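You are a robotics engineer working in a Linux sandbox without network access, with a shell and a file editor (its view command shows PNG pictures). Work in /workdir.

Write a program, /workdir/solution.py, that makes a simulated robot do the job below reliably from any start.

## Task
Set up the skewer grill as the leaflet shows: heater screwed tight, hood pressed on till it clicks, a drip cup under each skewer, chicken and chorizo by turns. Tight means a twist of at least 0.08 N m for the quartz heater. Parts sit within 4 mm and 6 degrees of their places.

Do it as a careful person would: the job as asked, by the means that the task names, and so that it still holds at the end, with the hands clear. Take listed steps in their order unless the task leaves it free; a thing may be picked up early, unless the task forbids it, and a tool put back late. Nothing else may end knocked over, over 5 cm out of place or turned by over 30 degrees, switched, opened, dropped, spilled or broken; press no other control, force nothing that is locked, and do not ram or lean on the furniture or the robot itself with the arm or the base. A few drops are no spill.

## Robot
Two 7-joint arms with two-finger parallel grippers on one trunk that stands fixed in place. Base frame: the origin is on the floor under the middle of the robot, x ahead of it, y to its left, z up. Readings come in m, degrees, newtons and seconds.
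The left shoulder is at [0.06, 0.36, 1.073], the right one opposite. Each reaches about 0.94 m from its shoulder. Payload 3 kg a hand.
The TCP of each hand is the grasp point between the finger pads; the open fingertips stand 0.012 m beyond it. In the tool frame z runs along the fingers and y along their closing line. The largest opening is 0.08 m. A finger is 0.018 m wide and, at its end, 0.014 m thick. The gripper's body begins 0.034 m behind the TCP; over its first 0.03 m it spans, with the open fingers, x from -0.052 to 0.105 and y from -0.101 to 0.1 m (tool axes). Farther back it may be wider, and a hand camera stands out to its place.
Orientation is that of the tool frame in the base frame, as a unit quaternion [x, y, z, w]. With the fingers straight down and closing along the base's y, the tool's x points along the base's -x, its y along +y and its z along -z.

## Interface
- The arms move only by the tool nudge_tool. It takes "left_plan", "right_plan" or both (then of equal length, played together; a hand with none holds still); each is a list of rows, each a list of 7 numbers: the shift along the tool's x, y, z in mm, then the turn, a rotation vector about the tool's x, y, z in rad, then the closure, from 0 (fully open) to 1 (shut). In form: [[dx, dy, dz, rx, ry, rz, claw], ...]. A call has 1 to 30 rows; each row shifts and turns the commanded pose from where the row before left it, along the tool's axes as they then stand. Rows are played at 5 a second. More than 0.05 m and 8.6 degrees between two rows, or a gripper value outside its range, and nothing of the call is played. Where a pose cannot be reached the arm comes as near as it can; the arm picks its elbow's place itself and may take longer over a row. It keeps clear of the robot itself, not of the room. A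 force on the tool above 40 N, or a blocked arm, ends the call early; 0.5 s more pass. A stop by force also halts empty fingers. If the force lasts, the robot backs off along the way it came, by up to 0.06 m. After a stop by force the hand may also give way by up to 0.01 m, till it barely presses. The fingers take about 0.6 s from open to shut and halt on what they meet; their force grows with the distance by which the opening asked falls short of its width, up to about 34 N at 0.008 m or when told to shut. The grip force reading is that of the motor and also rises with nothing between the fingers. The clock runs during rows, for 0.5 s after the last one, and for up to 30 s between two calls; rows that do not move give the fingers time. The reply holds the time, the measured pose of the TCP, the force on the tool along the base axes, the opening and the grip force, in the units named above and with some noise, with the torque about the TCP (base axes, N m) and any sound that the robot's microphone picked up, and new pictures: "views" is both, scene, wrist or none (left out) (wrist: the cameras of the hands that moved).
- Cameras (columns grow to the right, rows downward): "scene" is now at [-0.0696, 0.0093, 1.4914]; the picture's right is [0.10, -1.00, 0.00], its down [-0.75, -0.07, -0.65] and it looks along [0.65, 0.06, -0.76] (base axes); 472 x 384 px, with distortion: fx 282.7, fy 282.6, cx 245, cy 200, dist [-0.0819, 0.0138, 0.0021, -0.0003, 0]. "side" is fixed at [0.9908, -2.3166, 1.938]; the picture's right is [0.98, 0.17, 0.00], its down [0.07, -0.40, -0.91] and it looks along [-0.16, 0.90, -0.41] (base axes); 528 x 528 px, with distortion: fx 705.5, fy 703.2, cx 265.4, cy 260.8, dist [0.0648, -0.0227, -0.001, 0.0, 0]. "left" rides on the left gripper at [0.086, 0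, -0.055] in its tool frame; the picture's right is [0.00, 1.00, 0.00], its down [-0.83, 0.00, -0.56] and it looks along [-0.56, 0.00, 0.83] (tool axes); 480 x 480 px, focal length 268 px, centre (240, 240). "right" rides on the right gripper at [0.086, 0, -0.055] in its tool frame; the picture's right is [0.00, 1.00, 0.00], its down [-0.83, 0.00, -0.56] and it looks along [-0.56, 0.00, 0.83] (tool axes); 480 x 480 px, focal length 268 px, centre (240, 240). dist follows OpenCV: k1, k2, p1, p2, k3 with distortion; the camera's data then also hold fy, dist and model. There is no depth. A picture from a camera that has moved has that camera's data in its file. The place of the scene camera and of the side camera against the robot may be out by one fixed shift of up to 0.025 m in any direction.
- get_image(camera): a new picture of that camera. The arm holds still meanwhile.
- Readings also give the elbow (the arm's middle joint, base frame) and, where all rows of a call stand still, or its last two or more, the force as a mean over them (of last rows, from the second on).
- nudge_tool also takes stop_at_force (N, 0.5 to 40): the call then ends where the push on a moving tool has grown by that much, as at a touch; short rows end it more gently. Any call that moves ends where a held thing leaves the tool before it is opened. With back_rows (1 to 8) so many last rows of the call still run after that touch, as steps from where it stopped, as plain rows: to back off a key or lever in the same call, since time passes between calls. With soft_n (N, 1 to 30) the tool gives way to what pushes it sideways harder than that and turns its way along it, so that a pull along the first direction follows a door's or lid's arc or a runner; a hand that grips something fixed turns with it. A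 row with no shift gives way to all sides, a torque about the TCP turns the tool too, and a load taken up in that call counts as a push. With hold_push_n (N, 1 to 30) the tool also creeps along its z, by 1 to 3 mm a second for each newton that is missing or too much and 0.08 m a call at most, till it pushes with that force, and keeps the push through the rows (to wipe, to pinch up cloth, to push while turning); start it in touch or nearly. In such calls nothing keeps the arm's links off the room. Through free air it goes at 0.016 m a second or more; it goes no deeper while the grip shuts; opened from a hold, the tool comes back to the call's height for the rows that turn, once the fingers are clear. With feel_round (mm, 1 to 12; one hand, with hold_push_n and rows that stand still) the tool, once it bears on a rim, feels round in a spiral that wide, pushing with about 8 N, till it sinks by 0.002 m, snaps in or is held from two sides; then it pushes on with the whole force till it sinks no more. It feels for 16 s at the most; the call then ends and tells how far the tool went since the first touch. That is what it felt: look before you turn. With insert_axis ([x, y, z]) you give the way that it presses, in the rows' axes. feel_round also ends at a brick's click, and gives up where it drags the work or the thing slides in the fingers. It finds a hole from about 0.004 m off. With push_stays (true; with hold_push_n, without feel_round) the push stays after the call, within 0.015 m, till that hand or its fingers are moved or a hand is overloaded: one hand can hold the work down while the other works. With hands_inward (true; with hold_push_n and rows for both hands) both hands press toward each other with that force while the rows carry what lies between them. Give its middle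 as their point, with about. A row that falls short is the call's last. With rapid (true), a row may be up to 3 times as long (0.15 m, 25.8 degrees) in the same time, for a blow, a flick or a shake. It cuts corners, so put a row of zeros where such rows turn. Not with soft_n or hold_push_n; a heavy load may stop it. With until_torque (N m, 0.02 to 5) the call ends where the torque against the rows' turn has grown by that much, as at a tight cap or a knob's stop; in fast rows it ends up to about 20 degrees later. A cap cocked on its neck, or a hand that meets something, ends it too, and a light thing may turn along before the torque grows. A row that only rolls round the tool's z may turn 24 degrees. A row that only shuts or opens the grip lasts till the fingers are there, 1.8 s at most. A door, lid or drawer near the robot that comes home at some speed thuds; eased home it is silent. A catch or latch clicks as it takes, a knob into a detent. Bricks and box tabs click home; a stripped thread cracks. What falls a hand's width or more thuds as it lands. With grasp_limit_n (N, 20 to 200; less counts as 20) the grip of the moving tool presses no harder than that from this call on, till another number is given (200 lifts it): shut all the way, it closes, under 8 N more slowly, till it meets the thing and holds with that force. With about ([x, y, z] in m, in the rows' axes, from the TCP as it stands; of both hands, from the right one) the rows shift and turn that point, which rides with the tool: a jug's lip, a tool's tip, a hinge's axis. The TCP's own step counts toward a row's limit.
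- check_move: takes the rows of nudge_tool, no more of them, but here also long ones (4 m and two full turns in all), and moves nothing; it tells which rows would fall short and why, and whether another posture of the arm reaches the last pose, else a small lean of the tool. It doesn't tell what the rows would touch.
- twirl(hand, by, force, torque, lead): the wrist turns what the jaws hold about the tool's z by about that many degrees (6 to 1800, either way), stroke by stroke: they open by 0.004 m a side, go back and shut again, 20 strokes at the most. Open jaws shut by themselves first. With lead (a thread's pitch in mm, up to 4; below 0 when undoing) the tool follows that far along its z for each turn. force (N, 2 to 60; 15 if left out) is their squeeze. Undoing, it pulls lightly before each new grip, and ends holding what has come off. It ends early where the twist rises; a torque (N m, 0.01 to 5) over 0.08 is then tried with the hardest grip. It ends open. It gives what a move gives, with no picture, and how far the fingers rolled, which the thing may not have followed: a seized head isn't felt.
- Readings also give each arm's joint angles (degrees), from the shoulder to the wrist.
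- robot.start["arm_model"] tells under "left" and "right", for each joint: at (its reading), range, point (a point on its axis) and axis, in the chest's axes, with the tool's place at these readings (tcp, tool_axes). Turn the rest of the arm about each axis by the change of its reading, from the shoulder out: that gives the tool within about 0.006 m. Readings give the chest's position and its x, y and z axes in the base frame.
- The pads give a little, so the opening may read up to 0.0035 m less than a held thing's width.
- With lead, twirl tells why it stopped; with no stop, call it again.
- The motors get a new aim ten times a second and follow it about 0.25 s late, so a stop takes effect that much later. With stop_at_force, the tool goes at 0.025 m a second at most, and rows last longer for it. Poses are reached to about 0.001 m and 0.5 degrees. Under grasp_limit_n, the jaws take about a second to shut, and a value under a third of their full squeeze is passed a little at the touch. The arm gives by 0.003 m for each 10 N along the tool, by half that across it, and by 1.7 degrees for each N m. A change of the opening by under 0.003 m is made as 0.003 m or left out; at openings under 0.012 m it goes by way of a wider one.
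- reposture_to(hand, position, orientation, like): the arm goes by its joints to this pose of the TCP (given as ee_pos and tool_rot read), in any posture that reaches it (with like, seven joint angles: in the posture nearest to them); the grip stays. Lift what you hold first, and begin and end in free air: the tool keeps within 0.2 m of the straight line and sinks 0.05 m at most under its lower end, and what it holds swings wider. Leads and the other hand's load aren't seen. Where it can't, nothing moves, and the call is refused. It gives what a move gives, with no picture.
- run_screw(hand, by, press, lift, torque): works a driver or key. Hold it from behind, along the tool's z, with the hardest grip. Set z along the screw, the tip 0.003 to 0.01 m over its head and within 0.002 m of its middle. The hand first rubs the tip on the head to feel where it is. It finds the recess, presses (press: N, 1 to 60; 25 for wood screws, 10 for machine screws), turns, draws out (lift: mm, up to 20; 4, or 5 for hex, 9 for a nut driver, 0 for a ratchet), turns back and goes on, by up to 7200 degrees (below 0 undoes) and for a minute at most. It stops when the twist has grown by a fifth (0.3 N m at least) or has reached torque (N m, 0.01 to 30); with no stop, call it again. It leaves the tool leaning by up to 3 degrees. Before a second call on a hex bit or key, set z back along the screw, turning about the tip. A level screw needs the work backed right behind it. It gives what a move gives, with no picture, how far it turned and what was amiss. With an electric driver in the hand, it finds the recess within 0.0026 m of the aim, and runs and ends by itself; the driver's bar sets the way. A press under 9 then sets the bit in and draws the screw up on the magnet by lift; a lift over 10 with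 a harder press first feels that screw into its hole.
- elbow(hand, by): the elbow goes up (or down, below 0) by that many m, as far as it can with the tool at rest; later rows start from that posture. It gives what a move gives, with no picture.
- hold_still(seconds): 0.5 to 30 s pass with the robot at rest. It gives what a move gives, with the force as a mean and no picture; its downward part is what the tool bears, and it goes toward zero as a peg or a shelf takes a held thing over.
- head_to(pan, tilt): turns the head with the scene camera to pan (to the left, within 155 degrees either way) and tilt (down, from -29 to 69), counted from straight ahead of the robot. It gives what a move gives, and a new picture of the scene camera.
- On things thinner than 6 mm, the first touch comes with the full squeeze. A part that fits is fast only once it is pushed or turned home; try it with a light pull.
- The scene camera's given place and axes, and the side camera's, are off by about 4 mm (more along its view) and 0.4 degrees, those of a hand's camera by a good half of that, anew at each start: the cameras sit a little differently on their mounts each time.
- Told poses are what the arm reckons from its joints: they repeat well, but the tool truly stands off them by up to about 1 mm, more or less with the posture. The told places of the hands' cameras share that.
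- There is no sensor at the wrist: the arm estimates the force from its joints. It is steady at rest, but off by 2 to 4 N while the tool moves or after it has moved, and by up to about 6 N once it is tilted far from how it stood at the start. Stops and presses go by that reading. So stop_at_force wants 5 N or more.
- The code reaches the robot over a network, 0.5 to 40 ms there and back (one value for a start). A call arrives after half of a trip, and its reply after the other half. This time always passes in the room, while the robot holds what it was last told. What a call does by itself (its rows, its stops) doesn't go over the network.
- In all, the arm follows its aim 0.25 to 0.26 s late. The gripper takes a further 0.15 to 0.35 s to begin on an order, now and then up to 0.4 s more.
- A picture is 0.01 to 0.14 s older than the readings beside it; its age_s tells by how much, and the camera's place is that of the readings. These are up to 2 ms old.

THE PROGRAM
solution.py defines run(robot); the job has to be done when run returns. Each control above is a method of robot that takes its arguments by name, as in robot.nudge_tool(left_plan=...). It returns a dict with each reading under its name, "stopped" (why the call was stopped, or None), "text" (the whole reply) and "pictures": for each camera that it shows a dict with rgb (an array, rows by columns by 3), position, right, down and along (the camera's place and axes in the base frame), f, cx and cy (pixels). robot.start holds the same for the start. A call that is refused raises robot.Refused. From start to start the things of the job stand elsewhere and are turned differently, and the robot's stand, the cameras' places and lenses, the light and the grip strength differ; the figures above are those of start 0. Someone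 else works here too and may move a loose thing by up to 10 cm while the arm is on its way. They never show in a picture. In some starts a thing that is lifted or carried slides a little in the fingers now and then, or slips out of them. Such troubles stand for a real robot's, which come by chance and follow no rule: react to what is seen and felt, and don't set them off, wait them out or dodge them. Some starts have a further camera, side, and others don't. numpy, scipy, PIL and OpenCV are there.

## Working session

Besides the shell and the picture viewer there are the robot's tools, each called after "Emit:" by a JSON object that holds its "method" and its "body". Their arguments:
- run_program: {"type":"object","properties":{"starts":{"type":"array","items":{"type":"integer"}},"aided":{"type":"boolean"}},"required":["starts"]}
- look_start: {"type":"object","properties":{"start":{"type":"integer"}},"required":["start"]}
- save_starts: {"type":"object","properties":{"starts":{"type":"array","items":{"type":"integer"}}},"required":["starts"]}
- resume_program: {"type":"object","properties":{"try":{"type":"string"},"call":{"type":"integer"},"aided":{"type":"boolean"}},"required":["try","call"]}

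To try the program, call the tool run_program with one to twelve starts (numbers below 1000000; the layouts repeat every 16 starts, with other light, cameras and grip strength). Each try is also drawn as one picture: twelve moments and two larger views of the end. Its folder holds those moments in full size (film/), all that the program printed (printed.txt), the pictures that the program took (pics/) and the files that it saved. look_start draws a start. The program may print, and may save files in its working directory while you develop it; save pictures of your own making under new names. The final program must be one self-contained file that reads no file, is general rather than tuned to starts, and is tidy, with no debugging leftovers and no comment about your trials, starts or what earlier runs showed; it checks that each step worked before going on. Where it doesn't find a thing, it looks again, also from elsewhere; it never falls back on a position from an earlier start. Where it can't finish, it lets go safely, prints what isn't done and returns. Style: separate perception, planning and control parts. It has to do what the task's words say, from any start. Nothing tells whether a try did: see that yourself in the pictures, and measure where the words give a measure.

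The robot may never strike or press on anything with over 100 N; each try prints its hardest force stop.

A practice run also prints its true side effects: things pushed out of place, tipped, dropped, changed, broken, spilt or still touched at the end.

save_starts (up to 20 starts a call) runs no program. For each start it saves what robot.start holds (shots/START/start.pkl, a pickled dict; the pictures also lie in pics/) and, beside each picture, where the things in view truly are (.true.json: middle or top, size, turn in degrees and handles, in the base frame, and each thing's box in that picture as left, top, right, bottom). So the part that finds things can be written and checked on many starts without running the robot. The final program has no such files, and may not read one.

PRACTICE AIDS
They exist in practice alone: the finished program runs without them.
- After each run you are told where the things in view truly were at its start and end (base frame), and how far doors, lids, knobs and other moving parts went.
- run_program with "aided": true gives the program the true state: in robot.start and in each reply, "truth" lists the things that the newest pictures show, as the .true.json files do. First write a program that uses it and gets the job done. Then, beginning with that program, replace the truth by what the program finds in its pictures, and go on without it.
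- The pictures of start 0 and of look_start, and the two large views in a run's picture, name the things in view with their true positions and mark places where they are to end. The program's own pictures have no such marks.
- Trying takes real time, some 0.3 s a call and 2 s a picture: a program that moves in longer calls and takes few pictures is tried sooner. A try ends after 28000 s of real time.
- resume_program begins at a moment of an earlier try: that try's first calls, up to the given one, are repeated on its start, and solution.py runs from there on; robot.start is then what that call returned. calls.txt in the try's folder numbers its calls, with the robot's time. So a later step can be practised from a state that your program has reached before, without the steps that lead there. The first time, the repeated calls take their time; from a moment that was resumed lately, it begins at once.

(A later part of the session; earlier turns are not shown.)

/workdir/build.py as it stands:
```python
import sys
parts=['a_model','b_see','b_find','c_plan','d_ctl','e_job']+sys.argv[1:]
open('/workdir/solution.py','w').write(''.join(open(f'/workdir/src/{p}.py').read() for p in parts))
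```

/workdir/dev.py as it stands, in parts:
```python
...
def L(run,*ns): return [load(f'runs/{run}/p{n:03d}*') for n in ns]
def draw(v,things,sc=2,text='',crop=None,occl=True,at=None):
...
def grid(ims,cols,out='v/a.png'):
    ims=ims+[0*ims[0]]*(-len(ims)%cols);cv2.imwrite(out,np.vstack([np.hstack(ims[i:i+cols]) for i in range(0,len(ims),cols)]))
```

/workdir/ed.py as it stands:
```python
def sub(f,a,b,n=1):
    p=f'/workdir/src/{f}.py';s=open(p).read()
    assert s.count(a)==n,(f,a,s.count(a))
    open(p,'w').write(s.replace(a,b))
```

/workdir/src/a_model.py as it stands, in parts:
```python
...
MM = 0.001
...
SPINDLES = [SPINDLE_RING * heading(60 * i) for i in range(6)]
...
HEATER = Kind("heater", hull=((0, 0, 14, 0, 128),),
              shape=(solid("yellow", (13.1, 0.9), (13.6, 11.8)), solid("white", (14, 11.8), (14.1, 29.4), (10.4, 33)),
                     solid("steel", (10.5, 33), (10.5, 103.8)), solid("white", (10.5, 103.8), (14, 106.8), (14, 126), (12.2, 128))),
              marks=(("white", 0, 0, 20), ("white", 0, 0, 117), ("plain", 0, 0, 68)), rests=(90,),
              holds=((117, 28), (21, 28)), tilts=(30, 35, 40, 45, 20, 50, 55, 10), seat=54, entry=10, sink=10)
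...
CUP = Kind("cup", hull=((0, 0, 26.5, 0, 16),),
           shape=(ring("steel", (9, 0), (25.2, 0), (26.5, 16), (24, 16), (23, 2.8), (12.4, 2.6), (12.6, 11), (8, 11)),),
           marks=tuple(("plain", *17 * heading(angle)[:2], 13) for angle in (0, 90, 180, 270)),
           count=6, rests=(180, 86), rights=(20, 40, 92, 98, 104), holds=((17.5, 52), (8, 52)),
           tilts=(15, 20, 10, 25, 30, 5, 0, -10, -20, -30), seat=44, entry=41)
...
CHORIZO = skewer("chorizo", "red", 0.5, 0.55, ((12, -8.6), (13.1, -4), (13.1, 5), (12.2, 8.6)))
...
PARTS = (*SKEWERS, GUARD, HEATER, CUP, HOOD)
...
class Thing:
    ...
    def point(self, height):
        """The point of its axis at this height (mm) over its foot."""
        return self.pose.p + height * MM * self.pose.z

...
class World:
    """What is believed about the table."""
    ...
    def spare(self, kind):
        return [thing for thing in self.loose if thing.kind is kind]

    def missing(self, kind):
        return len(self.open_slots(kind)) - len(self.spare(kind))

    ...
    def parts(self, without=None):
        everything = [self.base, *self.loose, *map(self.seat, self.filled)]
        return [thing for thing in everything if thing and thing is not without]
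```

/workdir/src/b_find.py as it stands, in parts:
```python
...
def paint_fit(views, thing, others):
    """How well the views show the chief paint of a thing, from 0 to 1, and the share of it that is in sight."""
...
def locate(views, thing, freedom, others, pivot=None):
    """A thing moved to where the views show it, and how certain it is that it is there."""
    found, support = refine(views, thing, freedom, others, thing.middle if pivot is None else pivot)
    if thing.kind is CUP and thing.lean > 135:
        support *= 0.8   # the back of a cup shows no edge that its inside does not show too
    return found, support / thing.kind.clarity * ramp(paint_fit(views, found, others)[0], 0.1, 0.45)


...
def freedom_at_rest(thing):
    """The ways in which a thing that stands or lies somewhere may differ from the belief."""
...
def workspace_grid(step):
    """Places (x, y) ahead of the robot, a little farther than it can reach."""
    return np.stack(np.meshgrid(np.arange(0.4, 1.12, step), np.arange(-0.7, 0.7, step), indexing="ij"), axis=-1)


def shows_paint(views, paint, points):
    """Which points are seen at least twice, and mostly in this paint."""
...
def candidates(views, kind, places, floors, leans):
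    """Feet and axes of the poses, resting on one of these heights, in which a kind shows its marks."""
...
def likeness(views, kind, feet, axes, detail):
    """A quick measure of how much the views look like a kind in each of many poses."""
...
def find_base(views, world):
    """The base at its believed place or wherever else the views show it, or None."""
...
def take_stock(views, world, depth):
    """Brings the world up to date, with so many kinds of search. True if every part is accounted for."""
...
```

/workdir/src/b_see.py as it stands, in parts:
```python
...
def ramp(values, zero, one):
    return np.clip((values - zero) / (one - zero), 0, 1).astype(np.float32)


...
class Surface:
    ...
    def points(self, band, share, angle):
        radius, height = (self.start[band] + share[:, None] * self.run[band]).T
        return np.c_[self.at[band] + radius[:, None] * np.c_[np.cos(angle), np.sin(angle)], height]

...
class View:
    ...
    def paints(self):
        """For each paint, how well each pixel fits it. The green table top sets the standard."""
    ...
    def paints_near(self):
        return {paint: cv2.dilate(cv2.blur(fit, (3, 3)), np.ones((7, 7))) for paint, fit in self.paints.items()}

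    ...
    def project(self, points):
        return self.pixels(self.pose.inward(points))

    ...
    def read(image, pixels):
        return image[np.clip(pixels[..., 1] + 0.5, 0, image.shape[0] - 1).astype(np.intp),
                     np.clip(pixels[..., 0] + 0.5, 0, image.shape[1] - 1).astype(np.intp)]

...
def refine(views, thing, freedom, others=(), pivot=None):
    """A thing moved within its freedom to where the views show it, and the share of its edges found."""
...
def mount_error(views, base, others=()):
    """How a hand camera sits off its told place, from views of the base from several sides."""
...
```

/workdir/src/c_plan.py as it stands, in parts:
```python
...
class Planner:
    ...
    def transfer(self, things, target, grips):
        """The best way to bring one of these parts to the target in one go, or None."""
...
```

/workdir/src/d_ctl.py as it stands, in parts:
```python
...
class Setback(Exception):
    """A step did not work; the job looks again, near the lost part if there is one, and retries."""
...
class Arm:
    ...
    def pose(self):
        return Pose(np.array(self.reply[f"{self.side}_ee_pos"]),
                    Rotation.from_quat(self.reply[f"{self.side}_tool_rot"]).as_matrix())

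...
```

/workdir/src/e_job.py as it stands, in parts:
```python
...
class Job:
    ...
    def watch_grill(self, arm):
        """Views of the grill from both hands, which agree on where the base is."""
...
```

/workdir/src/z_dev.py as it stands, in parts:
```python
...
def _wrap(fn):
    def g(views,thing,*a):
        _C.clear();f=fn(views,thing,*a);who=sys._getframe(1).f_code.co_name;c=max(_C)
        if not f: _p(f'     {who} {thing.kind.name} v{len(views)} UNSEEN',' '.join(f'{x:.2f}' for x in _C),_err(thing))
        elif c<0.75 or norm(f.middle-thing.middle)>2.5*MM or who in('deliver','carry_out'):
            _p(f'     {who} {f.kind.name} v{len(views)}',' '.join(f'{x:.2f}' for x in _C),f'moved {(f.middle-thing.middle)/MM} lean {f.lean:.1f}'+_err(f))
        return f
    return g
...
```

View /workdir/runs/013_start0/film.png

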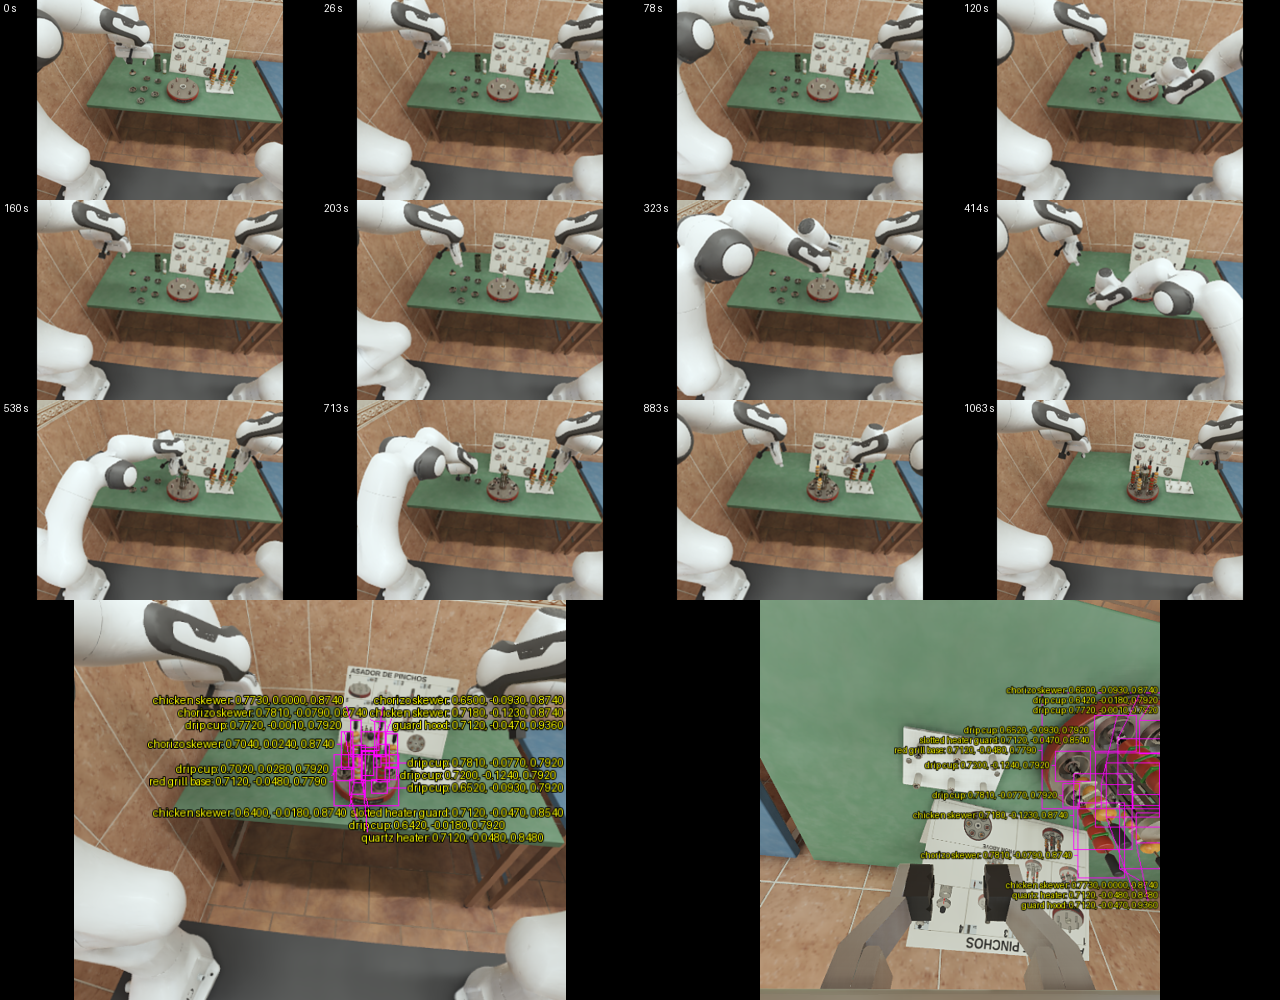

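```bash
cd /workdir && cat > t.py <<'EOF'
from dev import *
a,b=L('013_start1',27,28)
h=a.w.spare(HEATER)[0];o=a.w.parts(h)
ims=[]
for v in (a,b):
    f,s=refine([v],h,freedom_at_rest(h),o,h.middle);print(s,paint_fit([v],f,o));ims.append(draw(v,[f],1.3))
    ims.append(cv2.resize((np.dstack([v.paints[k] for k in('white','plain','dusky')])*255).astype(np.uint8)[::-1,::-1],ims[-1].shape[:2]))
    c=v.project(np.array([f.point(117),f.point(20),f.pose.p+[0.03,0.03,0]]));print(v.read(v.rgb,c))
grid(ims,2)
EOF
python t.py; grep -v "deliver\|carry_out\|take_stock\|stop stopped in row 2" runs/013_start7/log.txt | cut -c1-180 | tail -n +14;  grep -v "deliver\|carry_out\|take_stock\|stop stopped in row 2" runs/013_start2/log.txt | cut -c1-180 | tail -n +14
```

```text
0.6256312895017577 (np.float32(0.5367524), np.float64(1.0))
[[134.83 129.75 108.03]
 [170.57 175.44 159.9 ]
 [ 77.99 102.09  76.83]]
0.6809957141347209 (np.float32(0.2217904), np.float64(1.0))
[[102.37  90.68  70.71]
 [151.58 148.64 127.81]
 [ 72.38  93.24  67.35]]
[75 p12 c29]    NEW chorizo [ 823.8 -388.8  839.3] lean 2 az 178  err [ 0.8  0.2 -0.7] tilt 1
[99 p14 c36]     left {'by': 0.1} elbow [0.359, 0.3521, 1.2051] [0.3251, 0.2872, 1.2493] [8.6, 43.8, 23.2, 81.2, -7.9, 53.3, -60.5] None 
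[122 p18 c46]     right {'by': 0.1} elbow [0.335, -0.4302, 1.2341] [0.3028, -0.3289, 1.289] [0.7, 34.6, 19.5, 94.6, -2.0, 49.5, -72.0] None 
[149 p26 c62]   stock True 3s table 0.7396 posts 46 bare 225 base [716.  -59.9 739.3] yaw -111 err [-1.   1.1 -0.7] tilt 0 missing []
[149 p26 c62] TRANSFER heater left cost 0.0 from [876.2 150.1 803.7] lean 0 to [716.  -59.9 857.3] lean 0 hold 0 tilt 30 short 0.0 az 348>330 early 0.0
[184 p30 c78]     stop stopped in row 15 (left hand): the force on the to  [716.1 -60.4 911.2] [1.6, -0.6, 1.1]
[276 p36 c95]     right {'by': 1100} elbow [0.2992, -0.2401, 1.261] [0.318, -0.2771, 1.255] [13.6, 41.7, 13.8, 83.7, -10.5, 55.5, -43.4] the twist at the wrist rose to the torque a
[279 p38 c99] TRANSFER guard left cost 4.3 from [966.7 204.9 809.3] lean 0 to [715.7 -61.1 853.1] lean 0 hold 0 tilt 55 short 0.004 az 348>330 early 0.0
[292 p39 c104]      reach guard v1 1.01 moved [ 4.  -2.3  0.8] lean 0.2 err [ 2.7 -0.4  0.1] tilt 0
[296 p40 c106]      reach guard v1 1.21 moved [-3.5  0.2  0.4] lean 0.1 err [-0.8 -0.2  0.5] tilt 0
[327 p44 c125]     stop stopped in row 11 (left hand): the force on the to  [712.3 -57.2 911.8] [1.7, -3.2, -1.3]
[331 p48 c131]      <genexpr> base v1 0.63 moved [-0.4  0.2  0.5] lean 0.0 err [-1.8  0.2 -0.4] tilt 0
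[331 p48 c131] TRANSFER hood left cost 0.8 from [911.9 349.4 758.9] lean 0 to [715.2 -60.8 937.6] lean 0 hold 0 tilt 25 short 0.0 az 0>330 early 0.0
[338 p49 c134]      reach hood v1 1.23 moved [-0.7 -2.6  1.2] lean 0.2 err [-0.9 -0.2  0.1] tilt 0
[368 p54 c148]     stop None snap [715.8 -59.6 949.8] [-3.6, -0.2, 28.6]
[371 p56 c152] TRANSFER cup on spindle 2 right cost 6.3 from [714.5 142.3 747. ] lean 0 to [ 764.1 -119.5  792.2] lean 0 hold 0 tilt 20 short 0.0 az 48>132 early 0.0
[418 p60 c169]      <genexpr> base v1 0.84 moved [ 2.5 -0.2  0.2] lean 0.0 err [1.4 0.  0.4] tilt 0
[431 p64 c179]      <genexpr> base v1 0.84 moved [ 2.3 -0.8  0.6] lean 0.0 err [ 1.8 -0.9 -0.5] tilt 0
[488 p72 c204]      find_base base v6 UNSEEN 0.26  err [32.7  5.5 -1.2] tilt 0
[488 p72 c204]      find base 1/1 leans 1 13s 0.76 0.76 0.76
[488 p72 c204]   stock True 2s table 0.7396 posts 42 bare 271 base [681.8 -65.1 739.3] yaw -111 err [-1.2  0.9 -0.7] tilt 0 missing []
[488 p72 c204] TRANSFER cup on spindle 3 left cost 9.3 from [682.7 349.2 747.5] lean 0 to [756.9 -53.5 791.3] lean 0 hold 0 tilt -30 short -0.0 az 324>72 early 0.008
[542 p76 c217]      <genexpr> base v1 1.15 moved [ 1.4 -1.   1.9] lean 0.0 err [ 0.2 -0.1  1.2] tilt 0
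[554 p80 c227] TRANSFER cup on spindle 1 left cost 3.2 from [706.  226.1 747. ] lean 1 to [ 656.1 -137.   793.3] lean 0 hold 0 tilt 15 short 0.0 az 354>18 early 0.0
[603 p88 c252] TRANSFER cup on spindle 4 left cost 1.9 from [775.8 359.4 746.4] lean 0 to [708.9   4.6 792.5] lean 0 hold 0 tilt 25 short 0.0 az 0>264 early 0.0
[620 p89 c257]      reach cup v1 1.03 moved [ 0.2 -2.6  1.7] lean 0.4 err [-1.  -0.3  0. ] tilt 0
[640 p90 c265]     left {'by': 0.1} elbow [0.357, 0.3491, 1.209] [0.3379, 0.302, 1.234] [4.6, 47.0, 25.5, 87.0, 8.4, 42.3, -80.7] None 
[653 p96 c277] TRANSFER cup on spindle 6 left cost 1.7 from [812.3 221.5 745.7] lean 0 to [607.3 -77.2 792.3] lean 0 hold 0 tilt 25 short 0.0 az 318>354 early 0.0
[661 p97 c280]      reach cup v1 1.13 moved [-0.6 -1.8  2.3] lean 0.4 err [-1.3 -0.3  0. ] tilt 0
[679 p98 c287]     left {'by': 0.1} elbow [0.1678, 0.1161, 1.2609] [0.2161, 0.1661, 1.2841] [57.7, 35.7, -19.7, 108.3, -12.0, 17.5, 47.9] None 
[692 p104 c299] TRANSFER cup on spindle 5 left cost 1.3 from [796.8 144.9 745.4] lean 0 to [634.3  -6.8 791.9] lean 0 hold 0 tilt 25 short 0.0 az 342>312 early 0.008
[701 p105 c302]      reach cup v1 1.09 moved [-0.2 -2.3  2.5] lean 0.5 err [-0.4 -0.4 -0.1] tilt 0
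[710 p106 c310]    call setback the cup left the fingers [713.8 142.6 780. ]
[714 p106 c310]     stop stopped in row 6 (left hand): the held thing left   [713.8 142.6 780. ] [1.9, -1.1, -1.4]
Setback in putting on the cup on spindle 5: the cup left the fingers
[738 p112 c324]      find cup 1/1 leans 1 5s 0.87 0.64 0.40
[738 p112 c324]   stock True 7s table 0.7396 posts 43 bare 334 base [681.9 -65.2 739.5] yaw -111 err [-1.1  0.8 -0.5] tilt 0 missing []
[738 p112 c324]    NEW cup [762.1 144.  746.6] lean 0 az -117  err [-0.9  1.  -1.4] tilt 0
[738 p112 c324] TRANSFER cup on spindle 5 left cost 1.5 from [762.1 144.  746.6] lean 0 to [634.1  -6.1 791.5] lean 0 hold 0 tilt 25 short 0.0 az 318>312 early 0.008
[782 p118 c340]      <genexpr> base v1 0.75 moved [ 0.  -0.4  0.2] lean 0.0 err [-1.   0.6  0.3] tilt 0
[786 p120 c344] TRANSFER chicken on spindle 3 right cost 0.0 from [ 755.2 -391.5  839.1] lean 1 to [757.  -53.5 874.2] lean 0 hold 0 tilt 15 short 0.0 az 12>36 early 0.0
[830 p128 c370] TRANSFER chicken on spindle 5 right cost 0.0 from [ 752.1 -322.   839.4] lean 0 to [634.1  -6.5 874.2] lean 0 hold 0 tilt 15 short 0.0 az 6>30 early 0.0
[868 p136 c393] TRANSFER chicken on spindle 1 right cost 0.0 from [ 755.6 -249.4  839.3] lean 2 to [ 654.8 -136.5  872.6] lean 0 hold 0 tilt 15 short 0.0 az 12>18 early 0.0
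[900 p144 c415] TRANSFER chorizo on spindle 4 right cost 0.1 from [ 823.4 -389.   839. ] lean 2 to [709.    5.5 872.8] lean 0 hold 0 tilt 15 short 0.0 az 6>30 early 0.0
[943 p152 c439] TRANSFER chorizo on spindle 2 right cost 0.1 from [ 823.9 -250.4  839.7] lean 3 to [ 729.3 -124.5  872.8] lean 0 hold 0 tilt 15 short 0.0 az 354>48 early 0.0
[980 p160 c461] TRANSFER chorizo on spindle 6 right cost 0.0 from [ 827.5 -319.   839.2] lean 1 to [606.5 -77.1 872.8] lean 0 hold 0 tilt 15 short 0.0 az 6>30 early 0.0
The grill is set up.
[1026 p168 c487] END cpu 189 {'left': array([-1.7,  1.2, -0.4]), 'right': array([ 0.2, -0.8, -1.7])}
[75 p12 c29]    NEW chorizo [ 822.2 -391.5  841.3] lean 2 az 164  err [-0.8 -2.5  1.3] tilt 1
[100 p14 c36]     left {'by': 0.1} elbow [0.3572, 0.3409, 1.2081] [0.329, 0.283, 1.2408] [10.2, 45.1, 20.0, 77.7, -5.8, 55.0, -62.4] None 
[123 p18 c46]     right {'by': 0.1} elbow [0.3418, -0.4041, 1.2321] [0.31, -0.306, 1.2761] [8.6, 37.2, 11.0, 88.4, 3.7, 52.2, -74.8] None 
[127 p20 c49]      find_base base v4 UNSEEN 0.59  err [-0.3 -0.3  0.4] tilt 0
[127 p20 c49]      find base 0/1 leans 1 12s 0.60 0.60 0.60
Setback in finding the parts: the base cannot be seen from close by
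[162 p26 c62]   stock True 3s table 0.7388 posts 45 bare 223 base [732.8 -49.6 740.4] yaw -77 err [-1.2 -0.6  0.4] tilt 0 missing []
[183 p28 c69]     left {'by': 0.1} elbow [0.3599, 0.347, 1.2011] [0.3229, 0.27, 1.245] [14.7, 44.0, 13.8, 77.6, -0.5, 54.8, -65.4] None 
[208 p34 c81]      find_base base v4 0.63 moved [-1.2 -1.2  0.4] lean 0.0 err [-1.4 -1.2  1.5] tilt 0
[233 p40 c94]   stock True 2s table 0.7408 posts 46 bare 230 base [734.  -48.4 741.2] yaw -77 err [-0.   0.6  1.2] tilt 0 missing []
[233 p40 c94] TRANSFER heater left cost 0.3 from [860.3 141.7 805.8] lean 0 to [734.  -48.4 859.2] lean 0 hold 0 tilt 30 short 0.0 az 6>330 early 0.0
[266 p44 c110]     stop stopped in row 16 (left hand): the force on the to  [733.9 -48.8 912.7] [-0.7, -1.6, 0.9]
[359 p50 c127]     right {'by': 1100} elbow [0.325, -0.2639, 1.2381] [0.3309, -0.2701, 1.231] [13.9, 46.8, 15.7, 74.9, -13.9, 60.5, -41.9] the twist at the wrist rose to the torque
[362 p52 c131] TRANSFER guard left cost 0.2 from [883.4 232.6 810.9] lean 0 to [734.3 -47.5 854.7] lean 0 hold 0 tilt 35 short 0.0 az 354>330 early 0.0
[406 p58 c155]     stop stopped in row 11 (left hand): the force on the to  [732.9 -49.8 913.6] [-1.2, 1.7, 0.1]
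[410 p62 c161] TRANSFER hood left cost 0.0 from [875.9 325.3 760.2] lean 0 to [733.2 -48.9 939.1] lean 0 hold 0 tilt 20 short 0.0 az 0>330 early 0.0
[439 p66 c177]     stop stopped in row 6 (left hand): the force on the too  [732.1 -47.9 987.1] [0.7, 1.2, -1.3]
[446 p68 c183]     stop stopped in row 12 (left hand): the force on the to  [732.5 -48.7 960.4] [-3.5, 0.2, 2.2]
[450 p70 c186]     stop None snap [733.9 -49.2 958.1] [-4.9, 3.1, 22.8]
[454 p72 c190] TRANSFER cup on spindle 2 right cost 6.6 from [624.4 224.5 748.7] lean 0 to [806.3 -70.6 793.1] lean 0 hold 0 tilt 25 short 0.0 az 60>108 early 0.008
[509 p78 c213]      <genexpr> base v1 0.67 moved [0.  0.1 0.1] lean 0.0 err [0.  0.8 0.4] tilt 0
[513 p80 c217]      <genexpr> base v1 0.94 moved [ 1.3 -2.5  0.1] lean 0.0 err [ 1.3 -1.7  0.5] tilt 0
[513 p80 c217] TRANSFER cup on spindle 3 left cost 3.4 from [664.3 138.6 749.3] lean 0 to [789.6   4.7 792.3] lean 0 hold 0 tilt 25 short 0.0 az 342>276 early 0.016
[564 p88 c243] TRANSFER cup to table left cost 0.0 from [623.  325.2 749. ] lean 0 to [580.   50.  748.8] lean 0 hold 0 tilt 15 short 0.0 az 354>330 early 0.0
[606 p92 c258]     stop stopped in row 13 (left hand): the force on the to  [580.6  50.1 758.9] [0.0, 0.7, 1.0]
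[610 p96 c264] TRANSFER cup on spindle 1 right cost 2.9 from [580.5  50.  749.1] lean 0 to [ 752.4 -123.5  792.9] lean 0 hold 0 tilt 20 short 0.0 az 6>54 early 0.016
[653 p98 c279]     right {'by': 0.1} elbow [0.3411, -0.3879, 1.236] [0.3228, -0.317, 1.262] [4.7, 40.4, 14.7, 96.3, 6.5, 28.8, -44.6] None 
[653 p100 c281]      <genexpr> base v1 0.90 moved [-1.2  2.1 -0.7] lean 0.0 err [0.1 0.6 0.2] tilt 0
[664 p104 c291] TRANSFER cup on spindle 4 left cost 1.4 from [718.8 361.1 748.1] lean 0 to [716.6  26.3 792.2] lean 0 hold 0 tilt 25 short 0.0 az 0>300 early 0.0
[686 p106 c301]    call setback the cup left the fingers [701.4 279.6 784.4]
[690 p106 c301]     stop stopped in row 8 (left hand): the held thing left   [701.4 279.6 784.4] [-2.1, 1.6, -3.1]
Setback in putting on the cup on spindle 4: the cup left the fingers
[715 p112 c315]      find cup 1/1 leans 1 3s 1.02 0.76 0.41
[715 p112 c315]   stock True 5s table 0.7408 posts 44 bare 300 base [733.9 -48.2 741.5] yaw -77 err [-0.1 -0.2  1.5] tilt 0 missing []
[715 p112 c315]    NEW cup [705.  289.4 748.7] lean 0 az -152  err [ 0.  -0.6  0.7] tilt 0
[715 p112 c315] TRANSFER cup on spindle 4 left cost 1.4 from [705.  289.4 748.7] lean 0 to [716.3  25.8 793.5] lean 0 hold 0 tilt 25 short 0.0 az 354>300 early 0.0
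[763 p120 c338] TRANSFER cup on spindle 6 left cost 2.3 from [797.6 229.8 748.5] lean 0 to [ 678.6 -101.4  793. ] lean 0 hold 0 tilt 20 short 0.0 az 12>36 early 0.0
[776 p120 c341]     left {'by': 0.1} elbow [0.3059, 0.204, 1.2212] [0.317, 0.2411, 1.2362] [30.7, 46.2, -20.6, 98.4, 13.6, 19.8, 18.4] None 
[810 p128 c361] TRANSFER cup on spindle 5 left cost 1.5 from [759.9 149.9 749.3] lean 1 to [660.3 -27.6 792.9] lean 0 hold 0 tilt 25 short 0.0 az 312>336 early 0.008
[850 p136 c382] TRANSFER chicken on spindle 3 right cost 0.1 from [ 756.6 -390.9  841.1] lean 1 to [788.8   3.4 874.8] lean 0 hold 0 tilt 15 short 0.0 az 12>18 early 0.0
[892 p140 c400]     stop stopped in row 19 (right hand): the force on the t  [791.1   4.2 964.2] [1.1, -1.2, 1.9]
[895 p144 c406] TRANSFER chicken on spindle 5 right cost 0.0 from [ 754.1 -321.7  841. ] lean 0 to [660.7 -27.  874.8] lean 0 hold 0 tilt 15 short 0.0 az 6>30 early 0.0
[930 p152 c427] TRANSFER chicken on spindle 1 right cost 0.0 from [ 756.6 -250.3  841.5] lean 2 to [ 752.2 -121.3  874.6] lean 0 hold 0 tilt 15 short 0.0 az 12>24 early 0.0
[962 p160 c448] TRANSFER chorizo on spindle 4 right cost 0.1 from [ 825.5 -388.8  840.8] lean 3 to [716.6  26.3 874.6] lean 0 hold 0 tilt 15 short 0.0 az 6>6 early 0.0
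[1005 p168 c471] TRANSFER chorizo on spindle 2 right cost 0.1 from [ 825.6 -250.   841.7] lean 3 to [807.  -69.4 874.6] lean 0 hold 0 tilt 15 short 0.0 az 0>18 early 0.0
[1038 p176 c493] TRANSFER chorizo on spindle 6 right cost 0.0 from [ 829.3 -318.5  840.7] lean 2 to [679.  -99.8 874.6] lean 0 hold 0 tilt 15 short 0.0 az 6>24 early 0.0
[1051 p178 c502]    call setback the chorizo left the fingers [ 741.7 -278.7  942. ]
[1055 p178 c502]     stop stopped in row 6 (right hand): the held thing left thud [ 741.7 -278.7  942. ] [1.4, -1.2, 1.3]
Setback in putting on the chorizo on spindle 6: the chorizo left the fingers
[1080 p184 c516]      find chorizo 0/1 leans 1 0s 
[1080 p184 c516]      find chorizo 1/1 leans 3 1s 1.06 0.66 0.57
[1080 p184 c516]   stock True 2s table 0.7408 posts 45 bare 358 base [733.9 -48.1 741.7] yaw -77 err [-0.1 -0.1  1.7] tilt 0 missing []
[1080 p184 c516] TRANSFER chorizo on spindle 6 right cost 5.0 from [ 582.7 -247.3  750.7] lean 88 to [ 678.7 -100.3  875.7] lean 0 hold 0 tilt 55 short 0.0 az 78>30 early 0.0
The grill is set up.
[1138 p194 c544] END cpu 215 {'left': array([-2.1,  0.4, -1.3]), 'right': array([0.5, 1.4, 4. ])}
```

View /workdir/v/a.png

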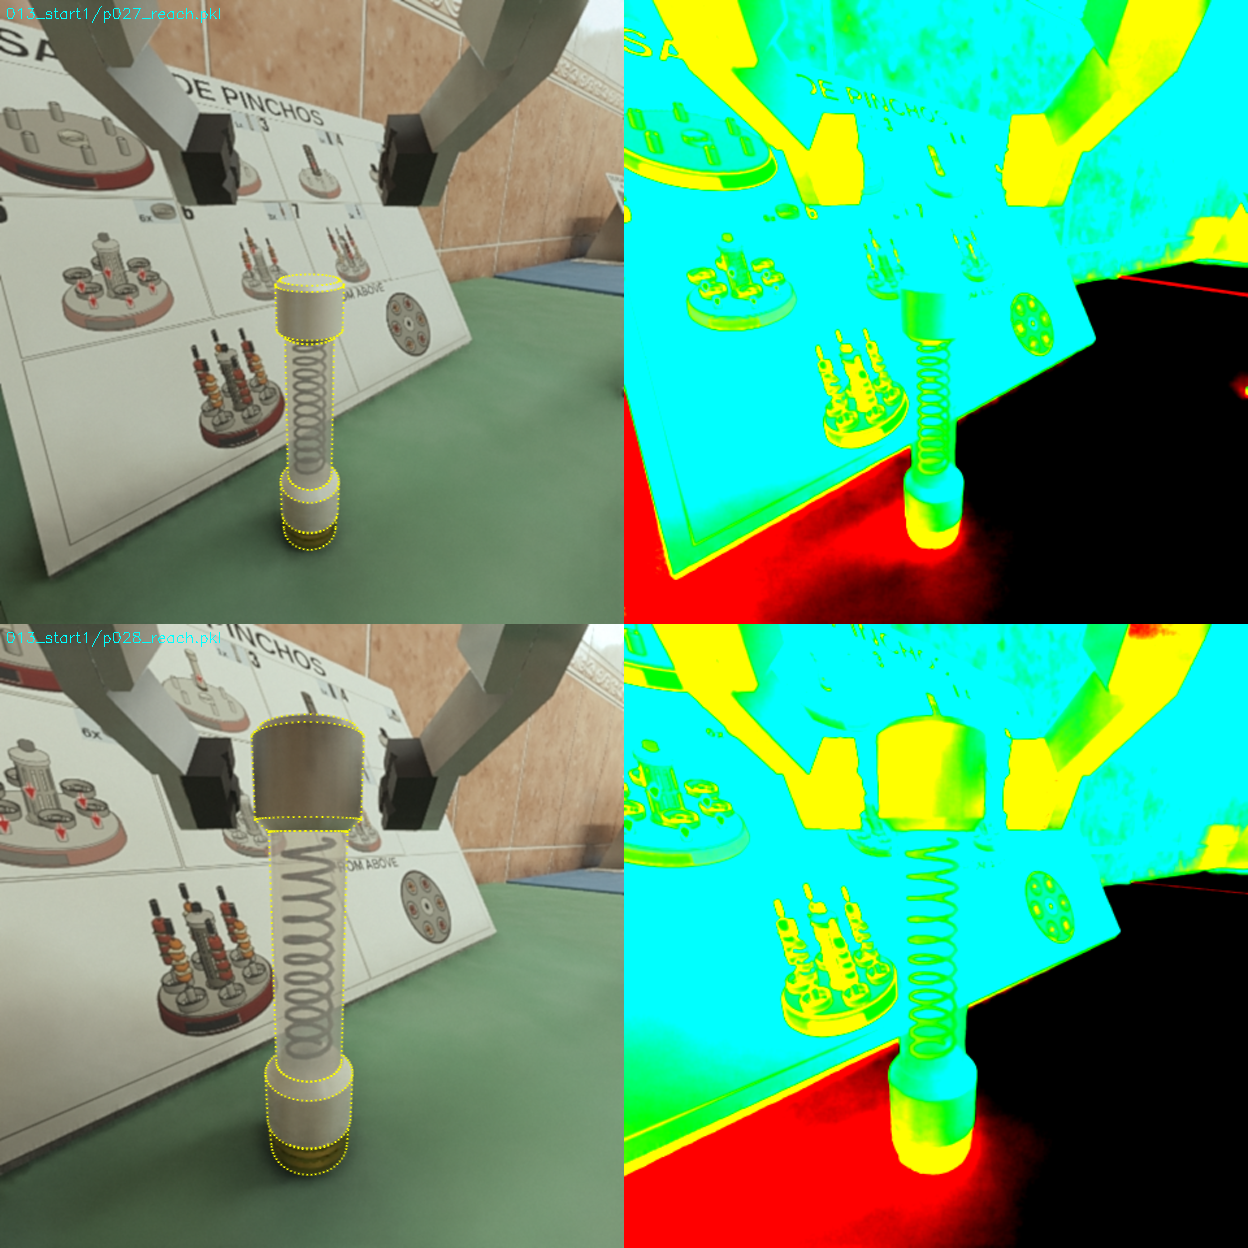

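```bash
cd /workdir && cat > t.py <<'EOF'
from ed import sub
sub('b_find','''    if thing.kind is CUP and thing.lean > 135:
        support *= 0.8   # the back of a cup shows no edge that its inside does not show too
    return found, support / thing.kind.clarity * ramp(paint_fit(views, found, others)[0], 0.1, 0.45)
''','''    if thing.kind is CUP and thing.lean > 135:
        support *= 0.85   # the back of a cup shows no edge that its inside does not show too
    return found, support / thing.kind.clarity
''')
sub('b_find','''    """The same for the best of the poses with one outline: the base turned round, or a cup turned over."""''',
'''    """The same, but it also minds the colours, and whether the base is turned round or a cup turned over."""''')
sub('b_find','''    return max((locate(views, start, freedom, others) for start in starts), key=itemgetter(1))


def freedom''','''    found, certainty = max((locate(views, start, freedom, others) for start in starts), key=itemgetter(1))
    return found, certainty * ramp(paint_fit(views, found, others)[0], 0.1, 0.4)


def freedom''')
sub('b_find','''        fits += list(view.read(view.paints[chief], view.project(points[seen])))
''','''        fits += list(view.read(view.paints[in_any_light], view.project(points[seen])))
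''')
sub('b_find','''    chief = thing.kind.marks[0][0]
''','''    chief = thing.kind.marks[0][0]
    in_any_light = "plain" if chief == "white" else chief
''')
sub('a_model','(paint, 0, 0, 51)), clarity','(paint, 0, 0, 96)), clarity')
sub('a_model','''PLATE_TOP) for x, y, _ in SPINDLES))
HEATER''','''PLATE_TOP) for x, y, _ in SPINDLES), clarity=0.57)
HEATER''')
sub('e_job','''        first = find_base(views, world)
        if first is None or len(views) < 3:
            raise Setback("the base cannot be seen from close by")
        correction, base, _ = mount_error(views, first, others)
''','''        if len(views) < 3:
            raise Setback("the base cannot be seen from close by")
        correction, base, _ = mount_error(views, world.base, others)
''')
sub('z_dev','''track=_wrap(track);''','''_identify=identify
def identify(*a):
    n=len(_C);f,c=_identify(*a);del _C[n:];_C.append(float(c));return f,c
track=_wrap(track);''')
EOF
python t.py; cat > t.py <<'EOF'
from dev import *
import dev
for r in (0,1,2,7):
    vs=L(f'013_start{r}',*range(1,7));w=World();w.base=L(f'013_start{r}',7)[0].w.base;w.table=w.base.pose.p[2]
    print(r,take_stock(vs,w,1),[(k.name,w.missing(k)) for k in PARTS if w.missing(k)])
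ims=[]
for r,n in((0,90),(0,91),(7,47),(7,48),(2,77),(2,78)):
    v,=L(f'013_start{r}',n);o=v.w.parts(v.w.base)+v.held
    f,c=locate([v],v.w.base,freedom_at_rest(v.w.base),o);ims.append(draw(v,[f]+o,1.1,f'{r} {n} {c:.2f}'))
grid(ims,3)
EOF
python t.py
```

```text
0 False [('chorizo', 1)]
1 False [('chorizo', 1)]
2 False [('chorizo', 1)]
7 False [('chorizo', 1)]
```

View /workdir/v/a.png

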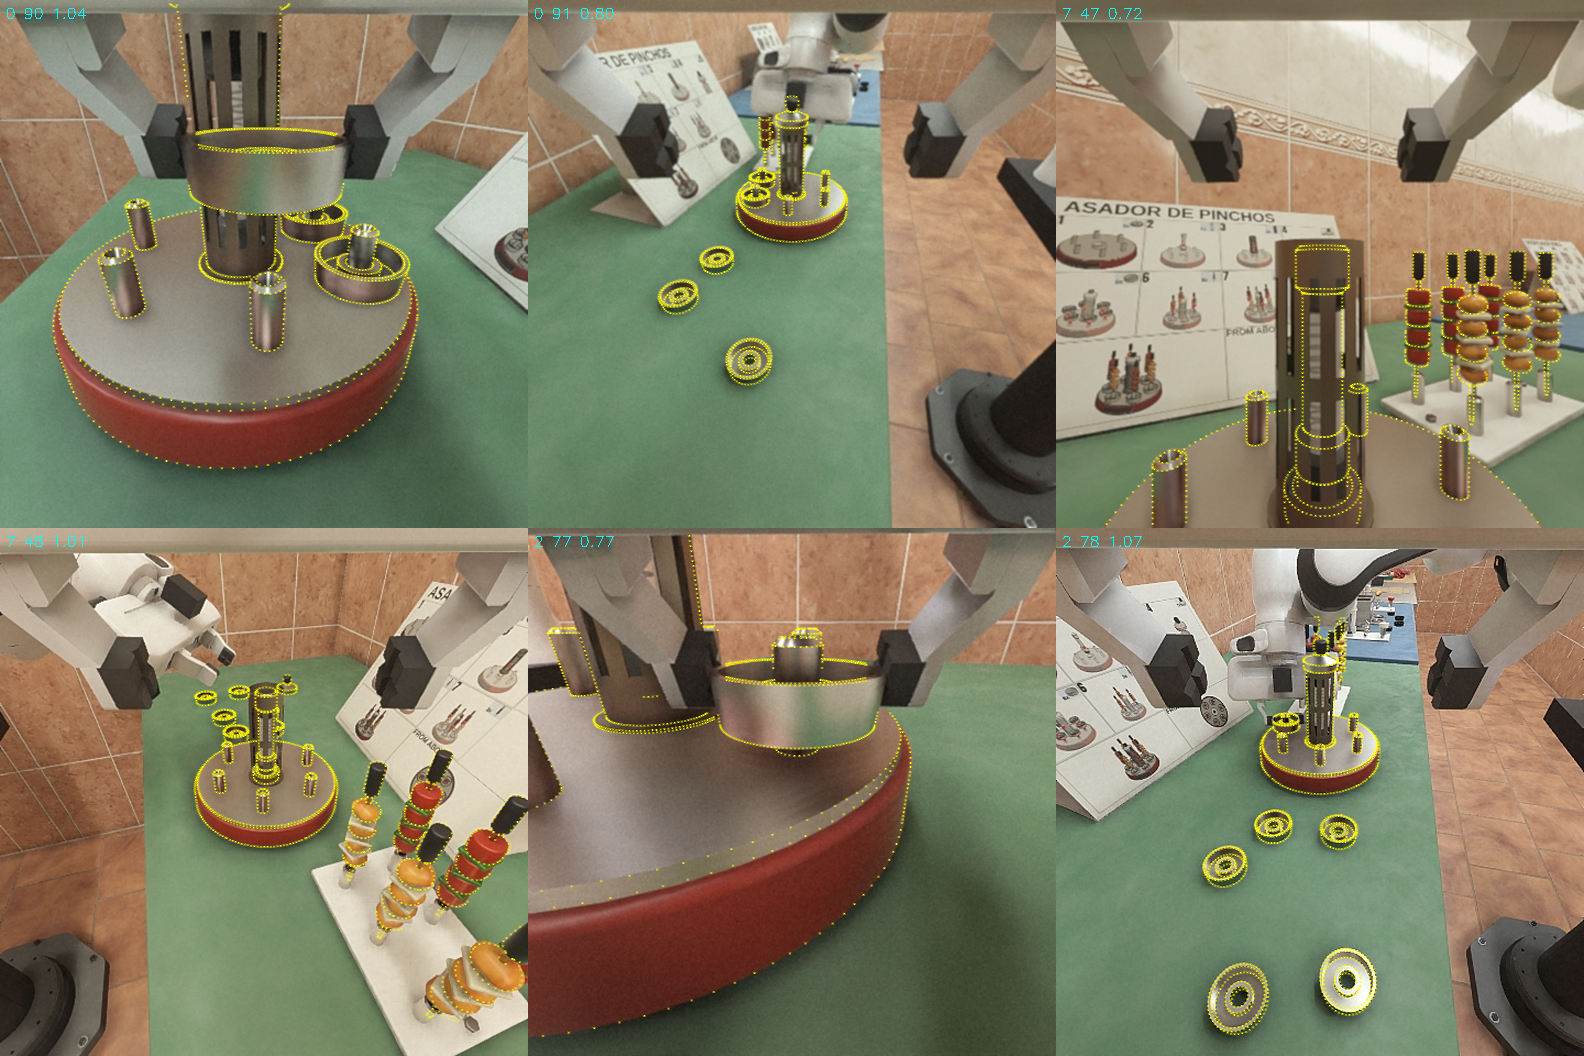

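```bash
cd /workdir && cat > t.py <<'EOF'
from dev import *
import dev
vs=L(f'013_start0',*range(1,7));w=L(f'013_start0',13)[0].w
t=min(w.spare(CHORIZO),key=lambda t:t.pose.p[1]);print(t.pose.p)
for h,p in((119,'red'),(156,'black'),(96,'red'),(51,'red')):
    print(h,[(int(v.read(v.open,v.project(t.point(h)))),round(float(v.read(v.paints_near[p],v.project(t.point(h)))),2)) for v in vs])
places=workspace_grid(0.004).reshape(-1,2)
f,a=candidates(vs,CHORIZO,places,[w.table+0.014],[0]);l=likeness(vs,CHORIZO,f,a,40)
print(len(f));
for i in np.argsort(-l)[:60]:print(f[i]*1000,l[i].round(2),end=' | ')
grid([draw(v,w.parts(),3,crop=260,at=t.middle) for v in vs],3)
EOF
python t.py
```

```text
[ 0.82 -0.39  0.75]
119 [(0, 0.0), (0, 0.0), (0, 0.0), (1, 0.75), (1, 1.0), (1, 1.0)]
156 [(0, 0.0), (0, 0.0), (0, 0.0), (0, 0.28), (0, 0.0), (1, 1.0)]
96 [(0, 0.0), (0, 0.0), (0, 0.0), (1, 0.0), (1, 0.99), (1, 0.87)]
51 [(0, 0.0), (0, 1.0), (0, 0.0), (1, 0.0), (1, 1.0), (1, 0.02)]
100
[ 820. -252.  756.] 0.46 | [ 824. -252.  756.] 0.45 | [ 824. -320.  756.] 0.45 | [ 828. -320.  756.] 0.41 | [ 824. -316.  756.] 0.39 | [ 816. -252.  756.] 0.38 | [ 820. -248.  756.] 0.37 | [ 824. -248.  756.] 0.34 | [ 820. -316.  756.] 0.34 | [ 820. -320.  756.] 0.34 | [ 828. -316.  756.] 0.3 | [ 816. -248.  756.] 0.27 | [ 828. -252.  756.] 0.27 | [ 816. -320.  756.] 0.24 | [ 816. -316.  756.] 0.23 | [ 812. -252.  756.] 0.23 | [ 832. -320.  756.] 0.23 | [ 824. -256.  756.] 0.21 | [ 820. -256.  756.] 0.2 | [ 828. -248.  756.] 0.2 | [ 828. -324.  756.] 0.19 | [ 812. -248.  756.] 0.18 | [ 812. -316.  756.] 0.18 | [ 816. -256.  756.] 0.18 | [ 828. -256.  756.] 0.18 | [ 812. -320.  756.] 0.17 | [ 824. -324.  756.] 0.16 | [ 832. -324.  756.] 0.16 | [ 808. -320.  756.] 0.16 | [ 820. -312.  756.] 0.16 | [ 808. -252.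  756.] 0.15 | [ 816. -244.  756.] 0.15 | [ 808. -316.  756.] 0.15 | [ 832. -316.  756.] 0.15 | [ 836. -320.  756.] 0.14 | [ 832. -256.  756.] 0.14 | [ 808. -256.  756.] 0.14 | [ 832. -252.  756.] 0.14 | [ 812. -256.  756.] 0.14 | [ 804. -256.  756.] 0.14 | [ 836. -248.  756.] 0.13 | [ 840. -316.  756.] 0.13 | [ 844. -316.  756.] 0.13 | [ 820. -244.  756.] 0.13 | [ 844. -328.  756.] 0.13 | [ 832. -248.  756.] 0.13 | [ 836. -316.  756.] 0.13 | [ 812. -244.  756.] 0.13 | [ 832. -328.  756.] 0.13 | [ 840. -328.  756.] 0.12 | [ 804. -252.  756.] 0.12 | [ 844. -324.  756.] 0.12 | [ 836. -256.  756.] 0.12 | [ 816. -312.  756.] 0.12 | [ 808. -244.  756.] 0.12 | [ 840. -320.  756.] 0.12 | [ 836. -328.  756.] 0.11 | [ 824. -244.  756.] 0.11 | [ 848. -328.  756.] 0.11 | [ 804. -316.  756.] 0.11 | 
```

View /workdir/v/a.png

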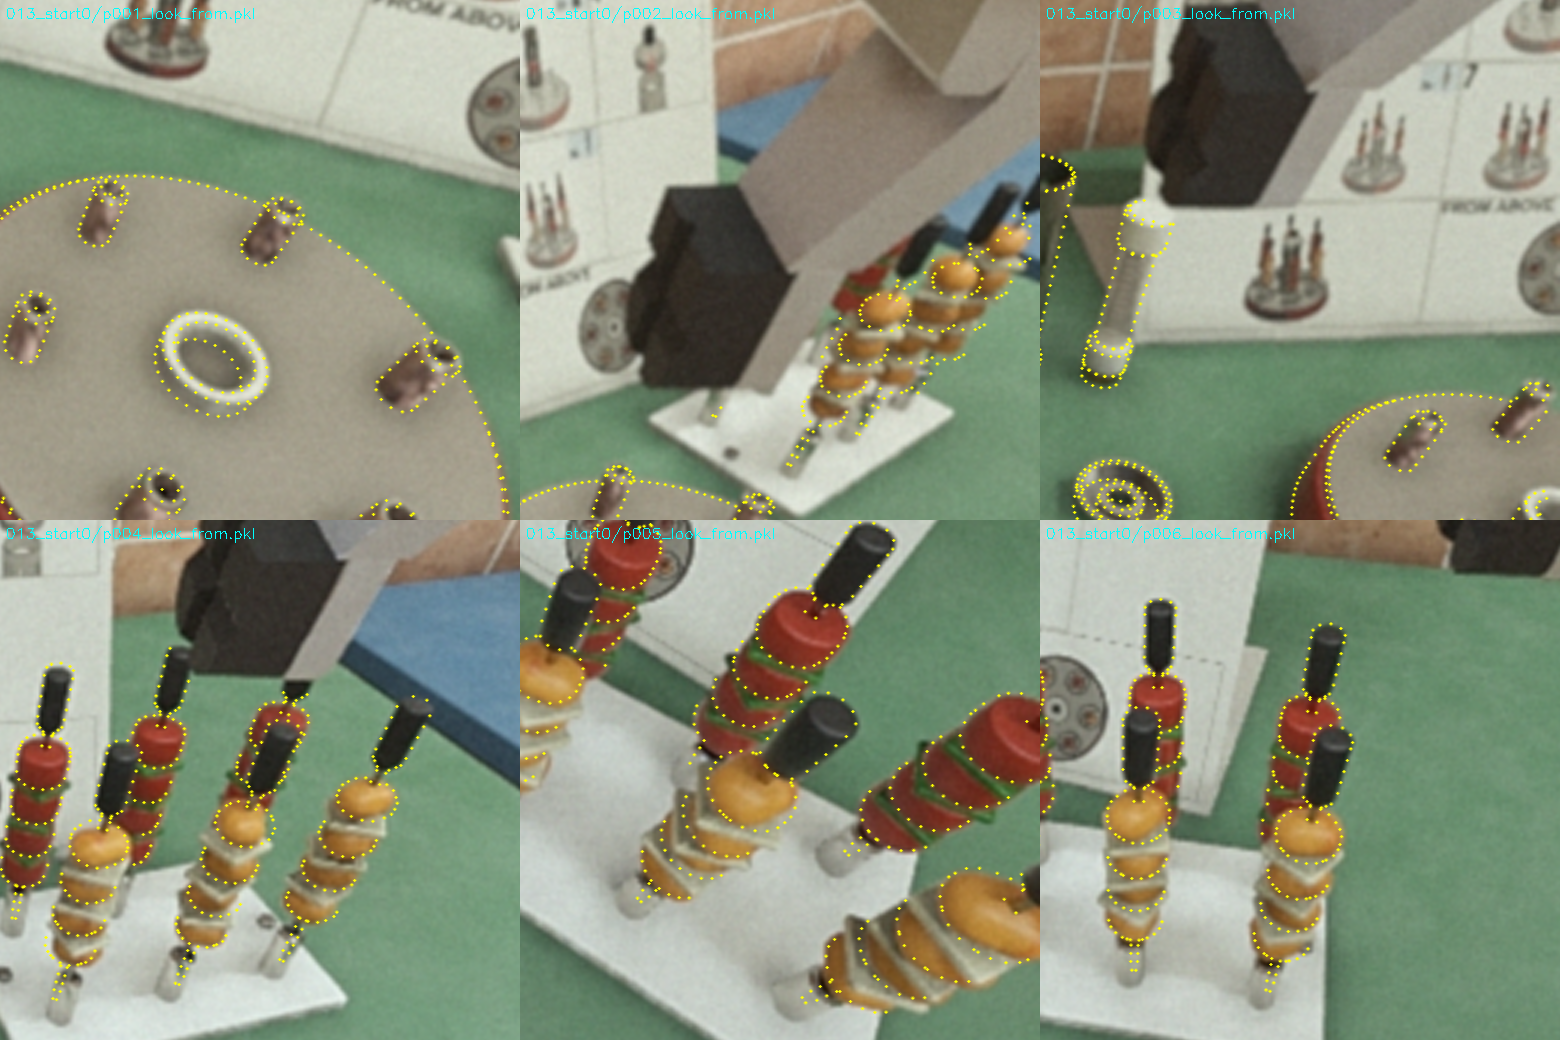

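```bash
cd /workdir && cat > t.py <<'EOF'
from ed import sub
sub('b_find','''def shows_paint(views, paint, points):
    """Which points are seen at least twice, and mostly in this paint."""''','''def shows_paint(views, paint, points, least):
    """Which points are seen at least so often, and mostly in this paint."""''')
sub('b_find','min(2, len(views))','min(least, len(views))')
sub('b_find','shows_paint(views, first_paint, anchors)','shows_paint(views, first_paint, anchors, 2)')
sub('b_find','(turns @ point)[which] * MM)','(turns @ point)[which] * MM, 1)')
sub('e_job','''    def watch_grill(self, arm):
        """Views of the grill from both hands, which agree on where the base is."""''','''    def watch_grill(self, arm, *in_front):
        """Views of the grill from both hands, which agree on where the base is."""''')
sub('e_job','''        others = world.parts(world.base) + ([arm.held] if arm.load else [])
        own, side = (paint_fit([view], world.base, others)[1] > 0.3 and track([view], world.base, others) for view in views)
''','''        others = [*world.parts(world.base), *in_front]
        own, side = (paint_fit([view], world.base, others)[1] > 0.3 and track([view], world.base, others)
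                     for view in views)
''')
sub('e_job','''            views = self.watch_grill(arm)
            target''','''            views = self.watch_grill(arm, arm.held)
            target''')
sub('e_job','''        views = self.watch_grill(arm)
        seen''','''        views = self.watch_grill(arm, transfer.target)
        seen''')
EOF
python t.py; cat > t.py <<'EOF'
from dev import *
for r in (0,1,2,7):
    vs=L(f'013_start{r}',*range(1,7));w=World();w.base=L(f'013_start{r}',7)[0].w.base;w.table=w.base.pose.p[2]
    print(r,take_stock(vs,w,1),[(k.name,w.missing(k)) for k in PARTS if w.missing(k)])
EOF
python t.py; python build.py z_dev; df -h . | tail -1; du -sh runs
cat > sm.sh <<'EOF'
for f in runs/$1_start*/log.txt; do echo "== $f"; grep -E "Setback|UNSEEN|SHORT|ELBOW|Not done|grill is set|Trace|Error|NEW|to table|stock False|END|lean ([1-9][0-9]+) to" $f | cut -c1-${2:-170} | head -${3:-30}; done
EOF
```

```text
0 True []
1 True []
2 True []
7 True []
/dev/vda        252G  3.9G   78G   5% /
2.5G	runs
```

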